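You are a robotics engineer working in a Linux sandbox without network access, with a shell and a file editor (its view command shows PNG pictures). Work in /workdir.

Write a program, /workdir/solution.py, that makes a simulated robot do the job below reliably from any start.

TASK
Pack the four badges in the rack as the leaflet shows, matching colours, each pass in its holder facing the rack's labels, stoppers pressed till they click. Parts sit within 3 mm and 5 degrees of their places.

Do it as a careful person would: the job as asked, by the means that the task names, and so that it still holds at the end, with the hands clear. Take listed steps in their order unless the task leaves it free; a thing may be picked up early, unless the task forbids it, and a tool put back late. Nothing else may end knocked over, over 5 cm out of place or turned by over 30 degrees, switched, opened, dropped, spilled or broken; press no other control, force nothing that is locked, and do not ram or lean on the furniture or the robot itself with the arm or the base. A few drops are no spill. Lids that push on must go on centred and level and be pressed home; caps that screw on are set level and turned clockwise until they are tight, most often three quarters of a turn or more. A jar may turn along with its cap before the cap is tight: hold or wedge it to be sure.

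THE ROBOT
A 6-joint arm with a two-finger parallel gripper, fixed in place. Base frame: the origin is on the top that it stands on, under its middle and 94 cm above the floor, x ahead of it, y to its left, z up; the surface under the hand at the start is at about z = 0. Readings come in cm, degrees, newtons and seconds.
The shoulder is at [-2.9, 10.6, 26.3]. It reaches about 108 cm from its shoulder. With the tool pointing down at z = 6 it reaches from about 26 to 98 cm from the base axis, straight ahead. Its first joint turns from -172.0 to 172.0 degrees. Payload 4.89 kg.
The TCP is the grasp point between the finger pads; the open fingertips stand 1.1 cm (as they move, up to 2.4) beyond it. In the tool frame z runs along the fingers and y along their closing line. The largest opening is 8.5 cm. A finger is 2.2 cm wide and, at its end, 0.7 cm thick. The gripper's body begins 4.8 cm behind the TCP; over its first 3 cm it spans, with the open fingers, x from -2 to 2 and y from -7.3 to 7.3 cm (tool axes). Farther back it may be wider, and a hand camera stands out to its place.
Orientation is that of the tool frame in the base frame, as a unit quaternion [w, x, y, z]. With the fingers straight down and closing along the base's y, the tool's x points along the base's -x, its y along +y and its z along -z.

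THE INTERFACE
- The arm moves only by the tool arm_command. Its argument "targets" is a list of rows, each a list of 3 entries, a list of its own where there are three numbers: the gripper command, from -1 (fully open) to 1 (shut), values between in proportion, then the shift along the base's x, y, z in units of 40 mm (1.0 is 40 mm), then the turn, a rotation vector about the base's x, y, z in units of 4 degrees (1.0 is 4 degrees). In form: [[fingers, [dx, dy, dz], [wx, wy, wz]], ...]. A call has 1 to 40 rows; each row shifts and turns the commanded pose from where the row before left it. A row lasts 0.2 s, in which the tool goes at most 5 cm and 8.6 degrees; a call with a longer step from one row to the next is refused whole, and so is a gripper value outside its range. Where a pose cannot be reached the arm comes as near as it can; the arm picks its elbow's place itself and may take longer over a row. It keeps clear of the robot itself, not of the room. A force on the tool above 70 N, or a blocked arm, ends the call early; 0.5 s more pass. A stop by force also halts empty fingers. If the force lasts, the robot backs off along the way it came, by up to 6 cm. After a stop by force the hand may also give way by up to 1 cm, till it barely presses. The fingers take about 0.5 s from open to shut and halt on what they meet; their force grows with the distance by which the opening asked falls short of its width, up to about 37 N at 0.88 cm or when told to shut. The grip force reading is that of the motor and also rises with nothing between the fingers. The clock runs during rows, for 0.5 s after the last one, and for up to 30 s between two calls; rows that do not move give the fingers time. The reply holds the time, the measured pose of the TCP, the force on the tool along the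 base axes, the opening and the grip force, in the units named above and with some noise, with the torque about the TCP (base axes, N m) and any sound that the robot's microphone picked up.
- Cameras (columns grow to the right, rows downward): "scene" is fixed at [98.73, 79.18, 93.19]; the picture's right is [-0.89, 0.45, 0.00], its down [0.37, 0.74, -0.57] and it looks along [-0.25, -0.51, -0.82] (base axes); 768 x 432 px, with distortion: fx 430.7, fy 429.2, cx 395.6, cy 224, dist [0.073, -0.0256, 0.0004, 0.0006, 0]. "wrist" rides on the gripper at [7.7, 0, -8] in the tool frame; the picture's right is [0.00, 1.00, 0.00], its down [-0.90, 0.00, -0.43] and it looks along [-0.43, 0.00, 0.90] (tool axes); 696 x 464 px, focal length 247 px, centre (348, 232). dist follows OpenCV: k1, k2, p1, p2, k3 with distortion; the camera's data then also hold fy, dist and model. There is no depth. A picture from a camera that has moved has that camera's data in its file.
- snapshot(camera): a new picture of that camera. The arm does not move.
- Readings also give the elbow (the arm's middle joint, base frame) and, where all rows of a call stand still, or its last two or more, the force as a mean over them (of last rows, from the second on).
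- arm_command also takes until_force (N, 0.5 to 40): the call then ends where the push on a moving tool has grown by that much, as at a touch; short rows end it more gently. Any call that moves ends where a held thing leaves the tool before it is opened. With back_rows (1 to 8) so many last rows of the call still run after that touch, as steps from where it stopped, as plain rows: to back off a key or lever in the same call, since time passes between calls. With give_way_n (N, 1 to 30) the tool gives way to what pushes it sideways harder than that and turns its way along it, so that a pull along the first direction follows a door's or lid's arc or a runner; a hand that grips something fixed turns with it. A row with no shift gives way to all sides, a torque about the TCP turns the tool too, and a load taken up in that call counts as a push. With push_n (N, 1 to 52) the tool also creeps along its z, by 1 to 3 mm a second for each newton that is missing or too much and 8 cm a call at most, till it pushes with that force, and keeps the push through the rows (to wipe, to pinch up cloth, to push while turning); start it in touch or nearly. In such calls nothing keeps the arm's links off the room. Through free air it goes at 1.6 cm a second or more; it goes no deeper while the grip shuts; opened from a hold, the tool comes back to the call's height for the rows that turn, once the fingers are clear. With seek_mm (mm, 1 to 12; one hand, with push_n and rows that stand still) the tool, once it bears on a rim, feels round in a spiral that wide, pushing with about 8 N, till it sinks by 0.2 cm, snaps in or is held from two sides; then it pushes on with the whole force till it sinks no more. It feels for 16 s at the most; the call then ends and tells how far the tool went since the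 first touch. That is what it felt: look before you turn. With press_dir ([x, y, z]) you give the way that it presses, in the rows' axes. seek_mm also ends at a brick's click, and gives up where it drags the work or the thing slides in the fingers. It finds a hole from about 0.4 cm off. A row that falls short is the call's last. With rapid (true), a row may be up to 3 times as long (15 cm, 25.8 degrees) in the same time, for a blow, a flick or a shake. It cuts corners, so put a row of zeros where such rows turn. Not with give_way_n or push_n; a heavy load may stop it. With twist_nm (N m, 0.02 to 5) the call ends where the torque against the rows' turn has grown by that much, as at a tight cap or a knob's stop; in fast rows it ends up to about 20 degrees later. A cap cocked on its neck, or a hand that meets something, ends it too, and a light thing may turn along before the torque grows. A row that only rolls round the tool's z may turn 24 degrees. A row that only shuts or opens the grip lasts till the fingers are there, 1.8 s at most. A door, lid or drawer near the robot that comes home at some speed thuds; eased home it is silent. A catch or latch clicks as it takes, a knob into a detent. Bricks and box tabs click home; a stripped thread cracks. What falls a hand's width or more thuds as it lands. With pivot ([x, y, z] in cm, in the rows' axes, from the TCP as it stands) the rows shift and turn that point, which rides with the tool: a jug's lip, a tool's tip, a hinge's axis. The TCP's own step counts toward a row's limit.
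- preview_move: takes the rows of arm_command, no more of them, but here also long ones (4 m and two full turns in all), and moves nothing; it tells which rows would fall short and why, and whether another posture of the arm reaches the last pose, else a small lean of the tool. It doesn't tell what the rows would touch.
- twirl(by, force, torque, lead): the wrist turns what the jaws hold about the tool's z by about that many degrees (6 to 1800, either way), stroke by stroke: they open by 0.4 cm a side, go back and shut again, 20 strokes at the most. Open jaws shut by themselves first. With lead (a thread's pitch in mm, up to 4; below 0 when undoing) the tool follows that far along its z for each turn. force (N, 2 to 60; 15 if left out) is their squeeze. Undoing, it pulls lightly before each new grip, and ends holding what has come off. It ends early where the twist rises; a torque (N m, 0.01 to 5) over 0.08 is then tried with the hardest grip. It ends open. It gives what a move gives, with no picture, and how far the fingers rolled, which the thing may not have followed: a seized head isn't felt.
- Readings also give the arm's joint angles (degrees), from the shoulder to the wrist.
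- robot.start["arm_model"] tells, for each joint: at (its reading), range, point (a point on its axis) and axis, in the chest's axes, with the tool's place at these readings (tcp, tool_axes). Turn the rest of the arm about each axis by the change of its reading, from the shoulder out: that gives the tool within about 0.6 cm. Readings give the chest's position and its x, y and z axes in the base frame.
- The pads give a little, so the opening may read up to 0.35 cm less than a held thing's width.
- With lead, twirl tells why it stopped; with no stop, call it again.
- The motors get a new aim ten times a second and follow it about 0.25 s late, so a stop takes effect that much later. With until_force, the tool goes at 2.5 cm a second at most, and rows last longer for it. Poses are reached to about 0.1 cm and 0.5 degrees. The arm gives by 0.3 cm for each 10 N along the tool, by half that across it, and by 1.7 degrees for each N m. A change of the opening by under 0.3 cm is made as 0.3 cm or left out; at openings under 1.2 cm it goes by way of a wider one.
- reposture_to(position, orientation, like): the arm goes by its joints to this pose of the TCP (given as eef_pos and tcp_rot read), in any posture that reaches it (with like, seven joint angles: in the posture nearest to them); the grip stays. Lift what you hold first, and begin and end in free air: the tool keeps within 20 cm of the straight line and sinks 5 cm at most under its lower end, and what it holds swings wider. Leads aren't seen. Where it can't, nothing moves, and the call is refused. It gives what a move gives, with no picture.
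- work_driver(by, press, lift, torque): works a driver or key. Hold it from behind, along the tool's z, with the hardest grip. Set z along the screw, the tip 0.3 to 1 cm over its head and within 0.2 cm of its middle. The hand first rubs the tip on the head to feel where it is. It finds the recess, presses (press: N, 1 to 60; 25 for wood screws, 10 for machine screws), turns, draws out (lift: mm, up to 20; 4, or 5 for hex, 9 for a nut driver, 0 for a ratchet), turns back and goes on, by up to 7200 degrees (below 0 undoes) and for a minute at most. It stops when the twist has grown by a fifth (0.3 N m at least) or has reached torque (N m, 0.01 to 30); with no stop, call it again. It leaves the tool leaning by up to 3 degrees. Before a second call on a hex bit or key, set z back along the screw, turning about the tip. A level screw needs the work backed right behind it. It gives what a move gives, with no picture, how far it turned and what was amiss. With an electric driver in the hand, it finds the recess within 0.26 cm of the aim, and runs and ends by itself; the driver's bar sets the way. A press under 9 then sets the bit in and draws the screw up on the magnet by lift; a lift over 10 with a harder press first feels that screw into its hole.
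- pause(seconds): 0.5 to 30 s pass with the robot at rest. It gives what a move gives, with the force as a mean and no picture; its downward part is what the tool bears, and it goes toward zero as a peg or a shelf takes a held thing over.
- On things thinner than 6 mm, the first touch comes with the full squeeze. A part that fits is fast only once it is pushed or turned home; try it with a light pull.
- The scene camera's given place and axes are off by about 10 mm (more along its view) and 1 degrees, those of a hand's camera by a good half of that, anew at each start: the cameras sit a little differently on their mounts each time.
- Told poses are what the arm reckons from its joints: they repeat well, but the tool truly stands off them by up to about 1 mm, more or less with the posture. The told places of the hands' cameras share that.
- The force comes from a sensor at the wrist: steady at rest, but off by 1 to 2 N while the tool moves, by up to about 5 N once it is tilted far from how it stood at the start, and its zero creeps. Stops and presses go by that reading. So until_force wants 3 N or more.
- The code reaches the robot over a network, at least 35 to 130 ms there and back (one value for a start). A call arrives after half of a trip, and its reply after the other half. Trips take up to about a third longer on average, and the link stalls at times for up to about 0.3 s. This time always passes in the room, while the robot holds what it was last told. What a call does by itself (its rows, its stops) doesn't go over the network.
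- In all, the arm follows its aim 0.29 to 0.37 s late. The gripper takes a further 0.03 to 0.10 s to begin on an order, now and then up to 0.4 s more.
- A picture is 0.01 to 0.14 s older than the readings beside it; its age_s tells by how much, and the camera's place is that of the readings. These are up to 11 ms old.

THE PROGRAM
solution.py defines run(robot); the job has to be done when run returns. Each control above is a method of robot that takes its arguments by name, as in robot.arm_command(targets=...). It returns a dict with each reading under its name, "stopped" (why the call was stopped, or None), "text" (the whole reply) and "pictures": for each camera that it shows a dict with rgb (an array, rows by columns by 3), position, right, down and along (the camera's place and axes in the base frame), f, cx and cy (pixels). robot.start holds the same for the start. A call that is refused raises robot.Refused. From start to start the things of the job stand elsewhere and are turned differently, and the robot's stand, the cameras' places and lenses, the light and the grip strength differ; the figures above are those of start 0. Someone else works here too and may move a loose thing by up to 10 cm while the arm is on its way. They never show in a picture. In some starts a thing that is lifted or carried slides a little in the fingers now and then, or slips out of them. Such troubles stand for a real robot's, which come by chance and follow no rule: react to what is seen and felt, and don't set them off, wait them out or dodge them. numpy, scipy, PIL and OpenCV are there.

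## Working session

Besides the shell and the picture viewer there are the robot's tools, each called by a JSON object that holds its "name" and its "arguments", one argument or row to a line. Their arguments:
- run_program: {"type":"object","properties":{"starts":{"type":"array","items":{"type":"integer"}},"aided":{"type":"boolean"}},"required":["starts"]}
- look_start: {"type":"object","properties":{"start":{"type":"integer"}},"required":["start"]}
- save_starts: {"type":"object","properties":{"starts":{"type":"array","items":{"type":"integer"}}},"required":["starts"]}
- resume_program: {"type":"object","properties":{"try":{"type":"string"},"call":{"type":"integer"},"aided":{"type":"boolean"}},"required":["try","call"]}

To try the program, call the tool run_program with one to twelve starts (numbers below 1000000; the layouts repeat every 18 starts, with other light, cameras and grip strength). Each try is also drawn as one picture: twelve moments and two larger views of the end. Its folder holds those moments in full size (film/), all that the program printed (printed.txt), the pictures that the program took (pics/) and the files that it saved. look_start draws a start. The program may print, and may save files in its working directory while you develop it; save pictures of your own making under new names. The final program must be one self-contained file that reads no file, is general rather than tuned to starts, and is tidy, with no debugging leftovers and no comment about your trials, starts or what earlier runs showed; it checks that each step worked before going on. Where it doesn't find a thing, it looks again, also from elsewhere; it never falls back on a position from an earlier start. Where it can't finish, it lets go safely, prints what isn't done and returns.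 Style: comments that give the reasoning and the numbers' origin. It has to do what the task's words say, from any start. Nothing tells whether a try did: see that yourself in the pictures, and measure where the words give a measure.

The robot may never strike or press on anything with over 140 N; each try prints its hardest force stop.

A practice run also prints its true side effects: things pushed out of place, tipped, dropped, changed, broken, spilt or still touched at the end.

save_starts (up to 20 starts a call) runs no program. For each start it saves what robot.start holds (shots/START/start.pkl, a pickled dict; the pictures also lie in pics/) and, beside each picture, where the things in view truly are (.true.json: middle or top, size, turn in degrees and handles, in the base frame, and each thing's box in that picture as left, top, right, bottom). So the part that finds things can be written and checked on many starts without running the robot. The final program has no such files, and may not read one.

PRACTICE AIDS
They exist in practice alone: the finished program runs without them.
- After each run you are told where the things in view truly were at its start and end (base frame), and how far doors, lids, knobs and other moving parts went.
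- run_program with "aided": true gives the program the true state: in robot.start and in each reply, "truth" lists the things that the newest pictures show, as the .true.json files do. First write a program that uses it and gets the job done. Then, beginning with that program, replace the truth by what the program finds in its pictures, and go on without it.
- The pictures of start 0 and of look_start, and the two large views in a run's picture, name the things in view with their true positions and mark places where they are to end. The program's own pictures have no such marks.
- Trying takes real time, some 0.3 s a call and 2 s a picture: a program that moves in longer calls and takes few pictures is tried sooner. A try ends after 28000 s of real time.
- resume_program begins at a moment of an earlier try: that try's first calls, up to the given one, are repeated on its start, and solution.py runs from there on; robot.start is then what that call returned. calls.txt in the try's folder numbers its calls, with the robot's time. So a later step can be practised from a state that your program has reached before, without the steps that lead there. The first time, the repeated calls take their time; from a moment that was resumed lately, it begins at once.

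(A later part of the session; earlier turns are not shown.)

{"name": "run_program", "arguments": {
  "starts": [36,37,39,40,42,47,48,50],
  "aided": true
}}

```text
start 36: the program ran to its end; ended at 479 s after 202 calls; force stops 0; side effects: none; picture: runs/033_start36/film.png
truly, at the start (base frame, cm): clear badge sleeve middle [78.4, -9.5, 6.8], turned 91.0 degrees; orange lanyard bundle middle [62.5, 59.5, 6.2], turned 97.0 degrees; visitor pass middle [71.5, 48.5, 5.3], turned 87.0 degrees; clear badge sleeve middle [78.1, 1.1, 6.8], turned 91.0 degrees; black lanyard bundle middle [70.9, 60.4, 6.2], turned 97.0 degrees; staff pass middle [65.5, 48.8, 5.3], turned 87.0 degrees; clear badge sleeve middle [70.8, -9.7, 6.8], turned 91.0 degrees; blue lanyard bundle middle [61.4, 69.0, 6.2], turned 97.0 degrees; contractor pass middle [71.1, 40.9, 5.3], turned 87.0 degrees; clear badge sleeve middle [70.5, 0.9, 6.8], turned 91.0 degrees; green lanyard bundle middle [69.8, 70.0, 6.2], turned 97.0 degrees; press pass middle [65.3, 41.2, 5.3], turned 87.0 degrees; sleeve stopper middle [58.9, 48.8, 0.9], turned -118.0 degrees; sleeve stopper middle [52.9, 3.4, 0.9], turned 103.0 degrees; sleeve stopper middle [60.2, 23.7, 0.9], turned -83.0 degrees; sleeve stopper middle [70.1, 18.6, 0.9], turned 31.0 degrees
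truly, at the end (base frame, cm): clear badge sleeve middle [91.4, -1.0, 1.1], turned 43.0 degrees; orange lanyard bundle middle [99.1, 25.0, 0.6], turned 113.0 degrees; visitor pass middle [71.5, 48.5, 5.3], turned 87.0 degrees; clear badge sleeve middle [80.1, 24.8, 7.0], turned 90.0 degrees; black lanyard bundle middle [70.9, 60.4, 6.2], turned 97.0 degrees; staff pass middle [65.5, 48.8, 5.3], turned 87.0 degrees; clear badge sleeve middle [80.1, 35.2, 7.0], turned 90.0 degrees; blue lanyard bundle middle [61.4, 69.0, 6.2], turned 97.0 degrees; contractor pass middle [71.1, 40.9, 5.3], turned 87.0 degrees; clear badge sleeve middle [80.1, 45.6, 7.0], turned 90.0 degrees; green lanyard bundle middle [69.8, 70.0, 6.2], turned 97.0 degrees; press pass middle [65.0, 42.4, 5.9], turned 85.0 degrees; sleeve stopper middle [58.9, 48.8, 0.9], turned -118.0 degrees; sleeve stopper middle [52.9, 3.4, 0.9], turned 103.0 degrees; sleeve stopper middle [70.0, 30.3, 0.9], turned -149.0 degrees; sleeve stopper middle [70.1, 18.6, 0.9], turned 31.0 degrees

start 37: the program ran to its end; ended at 391 s after 157 calls; force stops 0; side effects: none; picture: runs/033_start37/film.png
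truly, at the start (base frame, cm): clear badge sleeve middle [69.7, -20.5, 6.8], turned 64.0 degrees; orange lanyard bundle middle [82.3, 47.5, 6.2], turned 96.0 degrees; visitor pass middle [65.9, 25.2, 5.3], turned 89.0 degrees; clear badge sleeve middle [74.4, -11.0, 6.8], turned 64.0 degrees; black lanyard bundle middle [90.6, 48.5, 6.2], turned 96.0 degrees; staff pass middle [59.9, 25.3, 5.3], turned 89.0 degrees; clear badge sleeve middle [62.9, -17.1, 6.8], turned 64.0 degrees; blue lanyard bundle middle [81.2, 57.1, 6.2], turned 96.0 degrees; contractor pass middle [65.7, 17.6, 5.3], turned 89.0 degrees; clear badge sleeve middle [67.6, -7.6, 6.8], turned 64.0 degrees; green lanyard bundle middle [89.5, 58.0, 6.2], turned 96.0 degrees; press pass middle [60.0, 17.7, 5.3], turned 89.0 degrees; sleeve stopper middle [77.1, 16.9, 0.9], turned -115.0 degrees; sleeve stopper middle [95.2, 7.2, 0.9], turned -112.0 degrees; sleeve stopper middle [63.7, 5.3, 0.9], turned -82.0 degrees; sleeve stopper middle [74.9, 5.1, 0.9], turned 33.0 degrees
truly, at the end (base frame, cm): clear badge sleeve middle [69.7, -20.5, 6.8], turned 64.0 degrees; orange lanyard bundle middle [72.4, 49.6, 0.6], turned 30.0 degrees; visitor pass middle [65.9, 25.2, 5.3], turned 89.0 degrees; clear badge sleeve middle [74.4, -11.0, 6.8], turned 64.0 degrees; black lanyard bundle middle [90.6, 48.5, 6.2], turned 96.0 degrees; staff pass middle [59.9, 25.3, 5.3], turned 89.0 degrees; clear badge sleeve middle [85.1, 35.6, 7.0], turned 90.0 degrees; blue lanyard bundle middle [81.2, 57.1, 6.2], turned 96.0 degrees; contractor pass middle [65.7, 17.6, 5.3], turned 89.0 degrees; clear badge sleeve middle [81.5, -4.4, 2.2], turned 61.0 degrees; green lanyard bundle middle [89.5, 58.0, 6.2], turned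 96.0 degrees; press pass middle [83.5, 33.2, 5.5], turned 90.0 degrees; sleeve stopper middle [77.1, 16.9, 0.9], turned -115.0 degrees; sleeve stopper middle [95.2, 7.2, 0.9], turned -112.0 degrees; sleeve stopper middle [63.7, 5.3, 0.9], turned -82.0 degrees; sleeve stopper middle [89.9, 27.5, 0.9], turned -84.0 degrees

start 39: the program ran to its end; ended at 354 s after 167 calls; force stops 0; side effects: none; picture: runs/033_start39/film.png
truly, at the start (base frame, cm): clear badge sleeve middle [68.7, -61.6, 6.8], turned 106.0 degrees; orange lanyard bundle middle [64.1, 8.4, 6.2], turned 91.0 degrees; visitor pass middle [65.6, -2.4, 5.3], turned 87.0 degrees; clear badge sleeve middle [65.8, -51.4, 6.8], turned 106.0 degrees; black lanyard bundle middle [72.5, 8.6, 6.2], turned 91.0 degrees; staff pass middle [59.6, -2.1, 5.3], turned 87.0 degrees; clear badge sleeve middle [61.4, -63.7, 6.8], turned 106.0 degrees; blue lanyard bundle middle [63.8, 18.0, 6.2], turned 91.0 degrees; contractor pass middle [65.2, -10.0, 5.3], turned 87.0 degrees; clear badge sleeve middle [58.4, -53.5, 6.8], turned 106.0 degrees; green lanyard bundle middle [72.2, 18.2, 6.2], turned 91.0 degrees; press pass middle [59.5, -9.7, 5.3], turned 87.0 degrees; sleeve stopper middle [64.0, -33.9, 0.9], turned 0.0 degrees; sleeve stopper middle [50.5, -12.5, 0.9], turned -29.0 degrees; sleeve stopper middle [52.1, -21.5, 0.9], turned -59.0 degrees; sleeve stopper middle [83.4, -66.8, 0.9], turned -179.0 degrees
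truly, at the end (base frame, cm): clear badge sleeve middle [68.7, -61.6, 6.8], turned 106.0 degrees; orange lanyard bundle middle [68.5, -3.9, 4.4], turned 87.0 degrees; visitor pass middle [65.5, -2.4, 5.3], turned 87.0 degrees; clear badge sleeve middle [75.1, -25.3, 7.0], turned 90.0 degrees; black lanyard bundle middle [72.5, 8.6, 6.2], turned 91.0 degrees; staff pass middle [63.9, -4.2, 5.1], turned 90.0 degrees; clear badge sleeve middle [62.1, -36.3, 2.3], turned -93.0 degrees; blue lanyard bundle middle [63.9, 18.0, 6.2], turned 91.0 degrees; contractor pass middle [65.2, -10.0, 5.3], turned 87.0 degrees; clear badge sleeve middle [75.1, -35.7, 7.0], turned 90.0 degrees; green lanyard bundle middle [72.3, 18.2, 6.2], turned 91.0 degrees; press pass middle [59.5, -9.7, 5.3], turned 87.0 degrees; sleeve stopper middle [63.4, -34.2, 1.0], turned -3.0 degrees; sleeve stopper middle [50.5, -12.5, 0.9], turned -29.0 degrees; sleeve stopper middle [52.1, -21.5, 0.9], turned -59.0 degrees; sleeve stopper middle [83.4, -66.8, 0.9], turned -179.0 degrees

start 40: the program ran to its end; ended at 290 s after 146 calls; force stops 0; side effects: none; picture: runs/033_start40/film.png
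truly, at the start (base frame, cm): clear badge sleeve middle [92.2, -14.4, 6.8], turned 157.0 degrees; orange lanyard bundle middle [15.7, -40.4, 6.2], turned 166.0 degrees; visitor pass middle [27.7, -32.0, 5.3], turned -180.0 degrees; clear badge sleeve middle [82.4, -10.2, 6.8], turned 157.0 degrees; black lanyard bundle middle [17.8, -32.2, 6.2], turned 166.0 degrees; staff pass middle [27.7, -38.0, 5.3], turned -180.0 degrees; clear badge sleeve middle [89.2, -21.4, 6.8], turned 157.0 degrees; blue lanyard bundle middle [6.4, -38.0, 6.2], turned 166.0 degrees; contractor pass middle [35.3, -32.0, 5.3], turned -180.0 degrees; clear badge sleeve middle [79.4, -17.2, 6.8], turned 157.0 degrees; green lanyard bundle middle [8.5, -29.8, 6.2], turned 166.0 degrees; press pass middle [35.3, -37.8, 5.3], turned -180.0 degrees; sleeve stopper middle [59.7, -36.2, 0.9], turned -20.0 degrees; sleeve stopper middle [85.1, -37.8, 0.9], turned 131.0 degrees; sleeve stopper middle [72.6, -34.6, 0.9], turned 36.0 degrees; sleeve stopper middle [48.8, -32.9, 0.9], turned -12.0 degrees
truly, at the end (base frame, cm): clear badge sleeve middle [92.1, -14.4, 6.8], turned 157.0 degrees; orange lanyard bundle middle [15.7, -40.4, 6.2], turned 165.0 degrees; visitor pass middle [56.7, -21.5, 5.4], turned 178.0 degrees; clear badge sleeve middle [59.6, -10.7, 1.1], turned -88.0 degrees; black lanyard bundle middle [17.8, -32.2, 6.2], turned 165.0 degrees; staff pass middle [27.7, -38.3, 5.3], turned -179.0 degrees; clear badge sleeve middle [89.1, -21.4, 6.8], turned 157.0 degrees; blue lanyard bundle middle [6.4, -37.9, 6.2], turned 166.0 degrees; contractor pass middle [35.2, -32.2, 5.3], turned -179.0 degrees; clear badge sleeve middle [60.6, -19.9, 7.0], turned 180.0 degrees; green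 lanyard bundle middle [12.1, -29.3, 6.2], turned 167.0 degrees; press pass middle [35.3, -37.9, 5.3], turned -179.0 degrees; sleeve stopper middle [59.7, -36.2, 0.9], turned -20.0 degrees; sleeve stopper middle [85.1, -37.8, 0.9], turned 131.0 degrees; sleeve stopper middle [72.6, -34.6, 0.9], turned 36.0 degrees; sleeve stopper middle [55.9, -27.9, 0.9], turned -5.0 degrees

start 42: the program ran to its end; ended at 401 s after 170 calls; force stops 0; side effects: none; picture: runs/033_start42/film.png
truly, at the start (base frame, cm): clear badge sleeve middle [73.0, -14.2, 6.8], turned 90.0 degrees; orange lanyard bundle middle [66.4, 54.5, 6.2], turned 103.0 degrees; visitor pass middle [58.6, 38.8, 5.3], turned 54.0 degrees; clear badge sleeve middle [73.0, -3.6, 6.8], turned 90.0 degrees; black lanyard bundle middle [74.6, 56.4, 6.2], turned 103.0 degrees; staff pass middle [53.7, 42.3, 5.3], turned 54.0 degrees; clear badge sleeve middle [65.4, -14.2, 6.8], turned 90.0 degrees; blue lanyard bundle middle [64.3, 63.9, 6.2], turned 103.0 degrees; contractor pass middle [54.2, 32.6, 5.3], turned 54.0 degrees; clear badge sleeve middle [65.4, -3.6, 6.8], turned 90.0 degrees; green lanyard bundle middle [72.5, 65.8, 6.2], turned 103.0 degrees; press pass middle [49.5, 35.9, 5.3], turned 54.0 degrees; sleeve stopper middle [60.3, 22.1, 0.9], turned 128.0 degrees; sleeve stopper middle [54.3, -7.9, 0.9], turned 3.0 degrees; sleeve stopper middle [50.7, 4.8, 0.9], turned -92.0 degrees; sleeve stopper middle [90.0, -4.3, 0.9], turned 38.0 degrees
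truly, at the end (base frame, cm): clear badge sleeve middle [73.0, -14.2, 6.8], turned 90.0 degrees; orange lanyard bundle middle [64.5, 45.9, 0.6], turned 55.0 degrees; visitor pass middle [59.0, 38.7, 5.4], turned 55.0 degrees; clear badge sleeve middle [74.1, 0.1, 8.6], turned 90.0 degrees; black lanyard bundle middle [74.6, 56.4, 6.2], turned 103.0 degrees; staff pass middle [53.7, 42.3, 5.3], turned 54.0 degrees; clear badge sleeve middle [75.2, 30.2, 7.0], turned 90.0 degrees; blue lanyard bundle middle [64.3, 63.9, 6.2], turned 103.0 degrees; contractor pass middle [54.4, 32.4, 5.3], turned 54.0 degrees; clear badge sleeve middle [75.1, 40.6, 7.0], turned 90.0 degrees; green lanyard bundle middle [72.5, 65.8, 6.2], turned 103.0 degrees; press pass middle [55.2, 35.0, 5.2], turned 46.0 degrees; sleeve stopper middle [67.1, 27.7, 0.9], turned 111.0 degrees; sleeve stopper middle [54.3, -7.9, 0.9], turned 3.0 degrees; sleeve stopper middle [50.7, 4.8, 0.9], turned -92.0 degrees; sleeve stopper middle [90.0, -4.3, 0.9], turned 38.0 degrees

start 47: the program ran to its end; ended at 382 s after 170 calls; force stops 0; side effects: none; picture: runs/033_start47/film.png
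truly, at the start (base frame, cm): clear badge sleeve middle [47.0, -78.1, 6.8], turned 83.0 degrees; orange lanyard bundle middle [88.0, -11.7, 6.2], turned 14.0 degrees; visitor pass middle [82.3, -26.9, 5.3], turned 44.0 degrees; clear badge sleeve middle [48.2, -67.5, 6.8], turned 83.0 degrees; black lanyard bundle middle [90.0, -19.9, 6.2], turned 14.0 degrees; staff pass middle [78.1, -22.6, 5.3], turned 44.0 degrees; clear badge sleeve middle [39.4, -77.1, 6.8], turned 83.0 degrees; blue lanyard bundle middle [97.3, -9.4, 6.2], turned 14.0 degrees; contractor pass middle [76.9, -32.3, 5.3], turned 44.0 degrees; clear badge sleeve middle [40.7, -66.6, 6.8], turned 83.0 degrees; green lanyard bundle middle [99.4, -17.6, 6.2], turned 14.0 degrees; press pass middle [72.9, -28.1, 5.3], turned 44.0 degrees; sleeve stopper middle [67.7, -19.3, 0.9], turned -88.0 degrees; sleeve stopper middle [63.0, -31.5, 0.9], turned -54.0 degrees; sleeve stopper middle [57.5, -36.5, 0.9], turned -31.0 degrees; sleeve stopper middle [51.7, -47.7, 0.9], turned 120.0 degrees
truly, at the end (base frame, cm): clear badge sleeve middle [46.9, -78.1, 6.8], turned 83.0 degrees; orange lanyard bundle middle [70.3, -39.1, 3.7], turned 126.0 degrees; visitor pass middle [82.3, -26.9, 5.3], turned 45.0 degrees; clear badge sleeve middle [78.0, -42.4, 7.0], turned 45.0 degrees; black lanyard bundle middle [90.1, -19.9, 6.2], turned 14.0 degrees; staff pass middle [78.1, -22.6, 5.3], turned 44.0 degrees; clear badge sleeve middle [39.4, -77.2, 6.8], turned 83.0 degrees; blue lanyard bundle middle [97.3, -9.4, 6.2], turned 14.0 degrees; contractor pass middle [77.1, -32.5, 5.3], turned 44.0 degrees; clear badge sleeve middle [85.4, -35.0, 7.0], turned 45.0 degrees; green lanyard bundle middle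 [99.4, -17.6, 6.2], turned 14.0 degrees; press pass middle [77.2, -30.9, 5.2], turned 52.0 degrees; sleeve stopper middle [67.7, -19.3, 0.9], turned -88.0 degrees; sleeve stopper middle [63.0, -31.5, 0.9], turned -54.0 degrees; sleeve stopper middle [57.9, -36.8, 0.9], turned -31.0 degrees; sleeve stopper middle [51.7, -47.7, 0.9], turned 120.0 degrees

start 48: the program ran to its end; ended at 342 s after 159 calls; force stops 0; side effects: none; picture: runs/033_start48/film.png
truly, at the start (base frame, cm): clear badge sleeve middle [46.9, -1.6, 6.8], turned 83.0 degrees; orange lanyard bundle middle [41.0, 73.2, 6.2], turned 118.0 degrees; visitor pass middle [26.6, 61.5, 5.3], turned 99.0 degrees; clear badge sleeve middle [48.2, 8.9, 6.8], turned 83.0 degrees; black lanyard bundle middle [48.4, 77.2, 6.2], turned 118.0 degrees; staff pass middle [20.6, 60.6, 5.3], turned 99.0 degrees; clear badge sleeve middle [39.4, -0.7, 6.8], turned 83.0 degrees; blue lanyard bundle middle [36.4, 81.7, 6.2], turned 118.0 degrees; contractor pass middle [27.7, 54.0, 5.3], turned 99.0 degrees; clear badge sleeve middle [40.6, 9.8, 6.8], turned 83.0 degrees; green lanyard bundle middle [43.8, 85.7, 6.2], turned 118.0 degrees; press pass middle [22.0, 53.1, 5.3], turned 99.0 degrees; sleeve stopper middle [28.2, 41.1, 0.9], turned 153.0 degrees; sleeve stopper middle [28.5, 32.4, 0.9], turned -18.0 degrees; sleeve stopper middle [22.2, 12.4, 0.9], turned 31.0 degrees; sleeve stopper middle [12.1, 43.8, 0.9], turned 40.0 degrees
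truly, at the end (base frame, cm): clear badge sleeve middle [48.2, 22.6, 5.8], turned 87.0 degrees; orange lanyard bundle middle [41.0, 73.2, 7.0], turned 119.0 degrees; visitor pass middle [26.5, 61.5, 5.3], turned 98.0 degrees; clear badge sleeve middle [48.2, 8.9, 6.8], turned 83.0 degrees; black lanyard bundle middle [48.4, 77.2, 6.2], turned 118.0 degrees; staff pass middle [20.6, 60.6, 5.3], turned 98.0 degrees; clear badge sleeve middle [40.2, 60.6, 7.0], turned 90.0 degrees; blue lanyard bundle middle [36.4, 81.7, 6.2], turned 118.0 degrees; contractor pass middle [27.6, 54.0, 5.3], turned 98.0 degrees; clear badge sleeve middle [40.1, 50.3, 7.0], turned 90.0 degrees; green lanyard bundle middle [43.8, 85.7, 6.2], turned 118.0 degrees; press pass middle [21.9, 53.2, 5.3], turned 98.0 degrees; sleeve stopper middle [28.2, 41.1, 0.9], turned 153.0 degrees; sleeve stopper middle [29.7, 35.9, 0.9], turned -20.0 degrees; sleeve stopper middle [22.2, 12.4, 0.9], turned 31.0 degrees; sleeve stopper middle [12.1, 43.8, 0.9], turned 40.0 degrees

start 50: the program ran to its end; ended at 382 s after 176 calls; force stops 0; side effects: none; picture: runs/033_start50/film.png
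truly, at the start (base frame, cm): clear badge sleeve middle [93.0, 7.1, 6.8], turned 134.0 degrees; orange lanyard bundle middle [28.3, 48.5, 6.2], turned 98.0 degrees; visitor pass middle [49.6, 38.0, 5.3], turned 120.0 degrees; clear badge sleeve middle [85.6, 14.7, 6.8], turned 134.0 degrees; black lanyard bundle middle [36.6, 49.6, 6.2], turned 98.0 degrees; staff pass middle [44.5, 34.9, 5.3], turned 120.0 degrees; clear badge sleeve middle [87.5, 1.8, 6.8], turned 134.0 degrees; blue lanyard bundle middle [26.9, 58.0, 6.2], turned 98.0 degrees; contractor pass middle [53.5, 31.4, 5.3], turned 120.0 degrees; clear badge sleeve middle [80.1, 9.4, 6.8], turned 134.0 degrees; green lanyard bundle middle [35.2, 59.2, 6.2], turned 98.0 degrees; press pass middle [48.5, 28.5, 5.3], turned 120.0 degrees; sleeve stopper middle [102.3, 19.9, 0.9], turned 169.0 degrees; sleeve stopper middle [71.5, 18.6, 0.9], turned 174.0 degrees; sleeve stopper middle [65.0, 26.4, 0.9], turned 132.0 degrees; sleeve stopper middle [74.2, 0.1, 0.9], turned -38.0 degrees
truly, at the end (base frame, cm): clear badge sleeve middle [93.0, 7.1, 6.8], turned 134.0 degrees; orange lanyard bundle middle [52.1, 46.1, 2.3], turned 135.0 degrees; visitor pass middle [49.9, 38.1, 5.3], turned 120.0 degrees; clear badge sleeve middle [70.9, 35.4, 7.0], turned 135.0 degrees; black lanyard bundle middle [36.6, 49.7, 6.2], turned 98.0 degrees; staff pass middle [44.5, 34.9, 5.3], turned 120.0 degrees; clear badge sleeve middle [87.5, 1.9, 6.8], turned 134.0 degrees; blue lanyard bundle middle [26.9, 58.0, 6.2], turned 98.0 degrees; contractor pass middle [53.7, 31.5, 5.3], turned 120.0 degrees; clear badge sleeve middle [78.3, 27.9, 7.0], turned 135.0 degrees; green lanyard bundle middle [35.2, 59.2,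 6.2], turned 98.0 degrees; press pass middle [47.2, 41.7, 3.4], turned -128.0 degrees; sleeve stopper middle [102.3, 19.9, 0.9], turned 169.0 degrees; sleeve stopper middle [71.5, 18.6, 0.9], turned 174.0 degrees; sleeve stopper middle [67.0, 26.4, 0.9], turned 130.0 degrees; sleeve stopper middle [74.3, 0.2, 0.9], turned -40.0 degrees
```

```bash
cd /workdir; ls; wc -l src/*.py; ls runs | tail -20; grep '! fell\|TROUBLE' runs/033*/log.txt | cut -c1-200
```

```text
build.py
data
dev
pics
runs
shots
solution.py
src
start0
v
  134 src/a_base.py
  111 src/b_shapes.py
  391 src/c_vision.py
  113 src/d_reach.py
  115 src/e_arm.py
  320 src/f_kit.py
  471 src/g_pack.py
 1655 total
031_start29
031_start31
032_start18
032_start19
032_start22
032_start24
032_start28
032_start30
032_start32
032_start33
032_start34
032_start35
033_start36
033_start37
033_start39
033_start40
033_start42
033_start47
033_start48
033_start50
runs/033_start36/log.txt:! fell clear badge sleeve [91.4, -1.0, 1.1] 43.0 90 [0.0, 2.1] from [80.34, 10.95, 2.0]
runs/033_start36/log.txt:! fell orange lanyard bundle [99.1, 25.0, 0.6] 113.0 90 [0.0, 1.3] from [80.11, 14.56, 2.0]
runs/033_start36/log.txt:! fell press pass [65.0, 42.4, 5.9] 85.0 27 [0.9, 11.0] from [71.72, 43.55, 2.0]
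runs/033_start36/log.txt:! fell sleeve stopper [70.0, 30.3, 0.9] -149.0 0 [0.0, 1.7] from [78.86, 38.76, 2.0]
runs/033_start37/log.txt:! fell clear badge sleeve [81.5, -4.4, 2.2] 61.0 90 [0.0, 4.4] from [80.44, 7.79, 2.0]
runs/033_start37/log.txt:! fell orange lanyard bundle [72.4, 49.6, 0.6] 30.0 90 [0.0, 1.3] from [83.6, 35.73, 2.0]
runs/033_start37/log.txt:! fell unseen pass
runs/033_start37/log.txt:! fell sleeve stopper [89.9, 27.5, 0.9] -84.0 0 [0.0, 1.7] from [85.03, 35.58, 2.0]
runs/033_start39/log.txt:! fell clear badge sleeve [62.2, -36.4, 2.3] -93.0 90 [0.0, 4.6] from [71.09, -47.16, 2.0]
runs/033_start39/log.txt:! fell orange lanyard bundle [68.5, -3.9, 4.4] 87.0 35 [-0.2, 9.0] from [73.58, -10.08, 2.0]
runs/033_start39/log.txt:! fell staff pass [63.9, -4.2, 5.1] 90.0 16 [1.0, 9.2] from [67.08, -10.2, 2.0]
runs/033_start39/log.txt:TROUBLE the fingers landed on something
runs/033_start40/log.txt:! fell clear badge sleeve [59.6, -10.7, 1.1] -88.0 90 [0.0, 2.1] from [65.2, -18.92, 2.0]
runs/033_start40/log.txt:! fell unseen bundle
runs/033_start40/log.txt:! fell unseen pass
runs/033_start40/log.txt:! fell sleeve stopper [55.9, -27.9, 0.9] -5.0 0 [0.0, 1.7] from [60.64, -19.85, 2.0]
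runs/033_start42/log.txt:! fell unseen sleeve
runs/033_start42/log.txt:! fell orange lanyard bundle [64.5, 45.9, 0.6] 55.0 90 [0.0, 1.3] from [73.91, 37.16, 2.0]
runs/033_start42/log.txt:! fell press pass [55.2, 35.0, 5.2] 46.0 14 [1.0, 9.4] from [59.07, 38.54, 2.0]
runs/033_start42/log.txt:! fell sleeve stopper [67.1, 27.7, 0.9] 111.0 0 [0.0, 1.7] from [70.8, 32.07, 2.0]
runs/033_start47/log.txt:! fell unseen sleeve
runs/033_start47/log.txt:! fell orange lanyard bundle [70.3, -39.1, 3.7] 126.0 90 [0.0, 7.4] from [77.23, -39.95, 2.0]
runs/033_start47/log.txt:! fell press pass [77.2, -30.9, 5.2] 52.0 12 [1.0, 9.4] from [80.4, -32.59, 2.0]
runs/033_start47/log.txt:! fell sleeve stopper [57.9, -36.8, 0.9] -31.0 0 [0.0, 1.7] from [57.44, -36.61, 2.0]
runs/033_start48/log.txt:! fell unseen sleeve
runs/033_start48/log.txt:! fell orange lanyard bundle [41.0, 73.2, 7.0] 119.0 19 [0.9, 13.2] from [44.08, 66.54, 2.0]
runs/033_start48/log.txt:! fell unseen pass
runs/033_start48/log.txt:! fell sleeve stopper [29.7, 35.9, 0.9] -20.0 180 [0.0, 1.7] from [29.02, 32.76, 2.0]
runs/033_start50/log.txt:! fell unseen sleeve
runs/033_start50/log.txt:! fell orange lanyard bundle [52.1, 46.1, 2.3] 135.0 67 [-0.4, 4.9] from [56.68, 44.42, 2.0]
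runs/033_start50/log.txt:! fell press pass [47.2, 41.7, 3.4] -128.0 102 [0.0, 6.8] from [54.52, 40.28, 2.0]
runs/033_start50/log.txt:! fell sleeve stopper [67.0, 26.4, 0.9] 130.0 0 [0.0, 1.7] from [72.21, 27.51, 2.0]
```

```bash
cd /workdir; cat src/a_base.py src/b_shapes.py
```

```text
"""Packs four badges: sleeves, lanyard bundles, passes and stoppers, in the leaflet's order.

Lengths are in cm and angles in degrees; a pose is a 4 x 4 matrix in the base frame, and the
table top is z = 0.  Each thing's own frame has x along its width, y towards its front and its
origin in the middle of its foot.
"""
import collections
import contextlib
import functools
import itertools

import cv2
import numpy as np
from scipy import fft
from scipy.spatial.transform import Rotation

UP = np.array([0.0, 0.0, 1.0])


class Trouble(Exception):
    """A step did not work; the text says what was seen or felt."""


class Dropped(Trouble):
    """What the fingers held has left them."""


class Stuck(Exception):
    """The job can't be finished; the text says why."""


# ---------------------------------------------------------------------------------- poses

def shift(x=0.0, y=0.0, z=0.0):
    pose = np.eye(4)
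    pose[:3, 3] = x, y, z
    return pose


def turn(x=0.0, y=0.0, z=0.0):
    """The pose that turns by this rotation vector."""
    pose = np.eye(4)
    pose[:3, :3] = cv2.Rodrigues(np.radians([x, y, z]).astype(float))[0]
    return pose


def flat(x, y, yaw):
    """A thing that stands on the table."""
    return shift(x, y) @ turn(z=yaw)


def inv(pose):
    back = np.eye(4)
    back[:3, :3] = pose[:3, :3].T
    back[:3, 3] = -pose[:3, 3] @ pose[:3, :3]
    return back


def apply(pose, points):
    return np.asarray(points, float) @ pose[:3, :3].T + pose[:3, 3]


def yaw_of(pose):
    return np.degrees(np.arctan2(pose[1, 0], pose[0, 0]))


def step_between(a, b):
    """The shift and the rotation vector, in base axes, that take pose a to pose b."""
    return b[:3, 3] - a[:3, 3], Rotation.from_matrix(b[:3, :3] @ a[:3, :3].T).as_rotvec(degrees=True)


def gap(a, b):
    """How far two poses are apart: (cm, degrees)."""
    return tuple(np.linalg.norm(part) for part in step_between(a, b))


def between(a, b, t):
    move, spin = step_between(a, b)
    pose = turn(*spin * t) @ a
    pose[:3, 3] = a[:3, 3] + move * t
    return pose


def raised(pose, z):
    return shift(z=z) @ pose


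def pose_of(position, columns):
    pose = shift(*position)
    u, _, v = np.linalg.svd(np.array(columns, float).T)
    pose[:3, :3] = u @ v
    return pose


# Fingers straight down, closing along y; the camera is then on the -x side and looks towards +x.
DOWN = np.diag([-1.0, 1.0, -1.0, 1.0])
#DBG{
import pickle, time
_LOG = []; _N = [0]; _TRUTH = [None]; _TAG = ['']
def log(*a):
    if isinstance(a[0], str) and a[0] == 'cmd':
        o = a[3]; _CLK[0] = o['clock']
        a = ('  cmd', a[1], a[2] or '', o['clock'], o['eef_pos'], 'F', o['wrist_force'], o['ft_torque'], 'w', o['width'], o['grasp_force'], (o['stopped'] or '').replace('the force on the tool changed by as much as was asked; the commanded pose now lies on the row\'s line, as far along as the tool got', 'touch'), o.get('heard', ''))
    with open('log.txt', 'a') as f:
        print(*[np.round(x, 2).tolist() if isinstance(x, (np.ndarray, np.floating)) else x for x in a], file=f)
_CLK = [0]
def keep(view, shot):
    view.number = _N[0]; _N[0] += 1; _TRUTH[0] = shot.get('truth'); view.truth = _TRUTH[0]
    pic = dict(shot['pictures']['wrist']); pic['rgb'] = cv2.imencode('.png', pic['rgb'])[1]
    pickle.dump(dict(picture=pic, width=view.opening, truth=view.truth, mount=view.mount.true, tag=_TAG[0], state=state()), open('v%03d.pkl' % view.number, 'wb'))
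    log('look', view.number, _TAG[0], view.tool[:3, 3])
    return view
_HELD = []; _P = [None]; _LAST = [None]
def in_hand(arm):
    if _HELD and arm.reply.get('truth'):
        _TRUTH[0] = arm.reply['truth']; pose = arm.pose @ inv(_HELD[1]); T = tparts(_HELD[0]); c = apply(pose, (0, 0, _HELD[2] / 2))
        if T:
            t = min(T, key=lambda t: np.linalg.norm(t[1][:3, 3] - c))[0]; off = apply(inv(pose), t['centre']) - (0, 0, _HELD[2] / 2)
            if _LAST[0] is not None and (np.abs(off - _LAST[0])[[0, 2]].max() > 0.25): log('! hand', _CLK[0], arm.pose[2, 3].round(), off, 'tilt', t['tilt'], t['foot_top_z'], 'w', arm.opening, arm.reply['stopped'] or '', arm.reply.get('heard', ''))
            _LAST[0] = off
    else: _LAST[0] = None
def state():
    if _P[0] is None: return None
    k = _P[0].kit
    return dict(rack=k.rack, leaflet=k.leaflet, stands={K.name: (s.pose, dict(s.parts)) for K, s in k.stands.items()}, stoppers=list(k.stoppers), packed=list(k.packed), labels=k.labels, grasp=_P[0].grasp)
def xyy(T): return np.array([T[0, 3], T[1, 3], yaw_of(T)])
def tparts(kind):
    return [(t, shift(*t['centre'])) for t in _TRUTH[0] or [] if [k for k in ('stopper', 'sleeve', 'bundle', 'pass') if k in t['name']][0] == kind]
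def tcheck(label, kind, pose, height):
    c = apply(pose, (0, 0, height / 2)); T = tparts(kind)
    if T:
        t = min(T, key=lambda t: np.linalg.norm(t[1][:3, 3] - c))[0]
        log('TRUE', label, t['name'], 'off', apply(inv(pose), t['centre']) - (0, 0, height / 2), 'yaw', round(float((t['yaw'] + 180 - yaw_of(pose) + 180) % 360 - 180), 1), 'tilt', t['tilt'], t['foot_top_z'])
#DBG}

# --------------------------------------------------------------------------------- shapes

def outline(x, y, half_x, half_y, z):
    """The four edges of a level rectangle."""
    corners = [(x + a * half_x, y + b * half_y, z) for a, b in ((-1, -1), (1, -1), (1, 1), (-1, 1))]
    return list(zip(corners, corners[1:] + corners[:1]))


def block(x, y, half_x, half_y, z0, z1):
    return (x - half_x, y - half_y, z0), (x + half_x, y + half_y, z1)


def filled(blocks, spacing):
    """Points all through the blocks."""
    return np.array([p for low, high in blocks for p in itertools.product(
        *(np.linspace(a, b, 1 + int(np.ceil(abs(b - a) / spacing))) for a, b in zip(low, high)))])


def walls(x, y, outer, inner, top):
    """The four walls of a pocket, as blocks."""
    (a, b), (c, d) = outer, inner
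    return ([block(x, y + s * (b + d) / 2, a, (b - d) / 2, 0, top) for s in (-1, 1)]
            + [block(x + s * (a + c) / 2, y, (a - c) / 2, b, 0, top) for s in (-1, 1)])


class Shape:
    """The edges that a thing shows, as points with tangents, and the blocks that hide them."""

    def __init__(self, edges, blocks=(), spacing=0.5):
        points, tangents = [], []
        for start, end in np.array(edges, float):
            length = np.linalg.norm(end - start)
            count = max(1, int(length / spacing))
            points += [start + (end - start) * (k + 1) / (count + 1) for k in range(count)]
            tangents += [(end - start) / length] * count
        self.points, self.tangents = np.array(points), np.array(tangents)
        self.blocks = np.array(blocks, float).reshape(-1, 2, 3)


# All sizes below were measured by fitting these outlines to calibrated close-ups of the kit.
POCKET_X = (15.6, 5.2, -5.2, -15.6)     # the rack's pockets, left to right as seen from its labels


def rack_shape():
    edges, blocks = outline(0, 0, 21.2, 3.2, 1.2), [block(0, 0, 21.2, 3.2, -1, 1.2)]
    for x in POCKET_X:
        edges += outline(x, 0, 4.9, 1.745, 4.0) + outline(x, 0, 4.25, 1.1, 3.75)
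        blocks += walls(x, 0, (4.9, 1.745), (4.25, 1.1), 3.75)
    return Shape(edges, blocks)


def leaflet_shape():
    """The board's outline and its long printed lines."""
    lines = [((-21, 0), (21, 0)), ((-21, 30), (21, 30)), ((-21, 0), (-21, 30)), ((21, 0), (21, 30)),
             ((-20, 26.8), (20, 26.8)), ((-20, 13.6), (20, 13.6)), ((-20, 7.2), (-6.4, 7.2)), ((-20, 5.3), (-6.4, 5.3))]
    return Shape([apply(LEAFLET_LEAN, [(x, 0, z) for x, z in line]) for line in lines], spacing=1.0)


def patch(half_x, y, z0, z1):
    """Level rows of points all over an upright rectangle on a thing's face."""
    x, z = np.meshgrid(np.linspace(-half_x, half_x, 12), np.linspace(z0, z1, 12))
    return np.dstack([x, np.full_like(x, y), z])


# How a thing is gripped by its faces: the height of its top, how far below that the fingertips
# go, the opening to come with, and the width that the gripper then reads.
Hold = collections.namedtuple("Hold", "top depth opening width")


class Kind:
    """One sort of part: its half width, half thickness and height, and how it is gripped."""

    def __init__(self, name, size, hold):
        self.name, self.size, self.hold = name, size, Hold(size[2], *hold)
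        self.body = block(0, 0, *size[:2], 0, size[2])


class Slotted(Kind):
    """A sort of part that comes upright in a stand with four slots (all widths are halves)."""

    def __init__(self, name, size, hold, opaque, slot, outer, inner, top):
        super().__init__(name, size, hold)
        self.top = top
        self.opaque = [block(0, 0, *b) for b in opaque]     # what it hides, leaning either way in its slot
        self.base = (slot[0] + outer[0] + 0.25, slot[1] + outer[1] + 0.85)
        self.slots = [(a * slot[0], b * slot[1]) for a in (-1, 1) for b in (-1, 1)]
        edges, blocks = outline(0, 0, *self.base, 1.0), [block(0, 0, *self.base, -1, 1.0)]
        for x, y in self.slots:
            edges += outline(x, y, *outer, top) + outline(x, y, *inner, top)
            blocks += walls(x, y, outer, inner, top)
        self.stand = Shape(edges, blocks)
        # The stand is pulled by an empty slot: by its outer wall if a finger fits in, else by both walls.
        thickness = outer[1] - inner[1] if inner[1] > 1 else 2 * outer[1]
        self.handle, self.handle_offset = Hold(top, 1.3, thickness + 1.8, thickness), outer[1] - thickness / 2


LEAFLET_LEAN = turn(x=31)
RACK, LEAFLET = rack_shape(), leaflet_shape()
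SLEEVE = Slotted("sleeve", (4.2, 1.05, 11.6), (2.6, 4.5, 2.1), [],
                 slot=(5.3, 3.8), outer=(4.8, 1.65), inner=(4.3, 1.15), top=2.8)
BUNDLE = Slotted("bundle", (3.7, 0.65, 10.4), (1.9, 2.5, 0.16), [(3.8, 0.8, 0, 5.8), (3.6, 0.45, 0, 10.5)],
                 slot=(4.8, 4.2), outer=(4.1, 0.8), inner=(3.57, 0.28), top=2.8)
PASS = Slotted("pass", (2.7, 0.04, 8.56), (1.8, 2.5, 0.08), [(2.8, 0.15, 0, 4), (2.8, 0.35, 4, 8.6)],
               slot=(3.8, 3.0), outer=(3.3, 0.57), inner=(2.85, 0.12), top=3.2)
# A stopper is held by its head alone: fingertips lower than that would land on the sleeve's rim.
STOPPER = Kind("stopper", (4.2, 1.05, 1.7), (0.95, 4.0, 2.1))
STOPPER_HEAD = Shape(outline(0, 0, 4.2, 1.05, 1.7) + outline(0, 0, 4.2, 1.05, 0.6),
                     [block(0, 0, 4.2, 1.05, 0.6, 1.7)], 0.3)
STEPS = [SLEEVE, BUNDLE, PASS, STOPPER]
RIM = 12.8                              # the top of a sleeve in the rack
```

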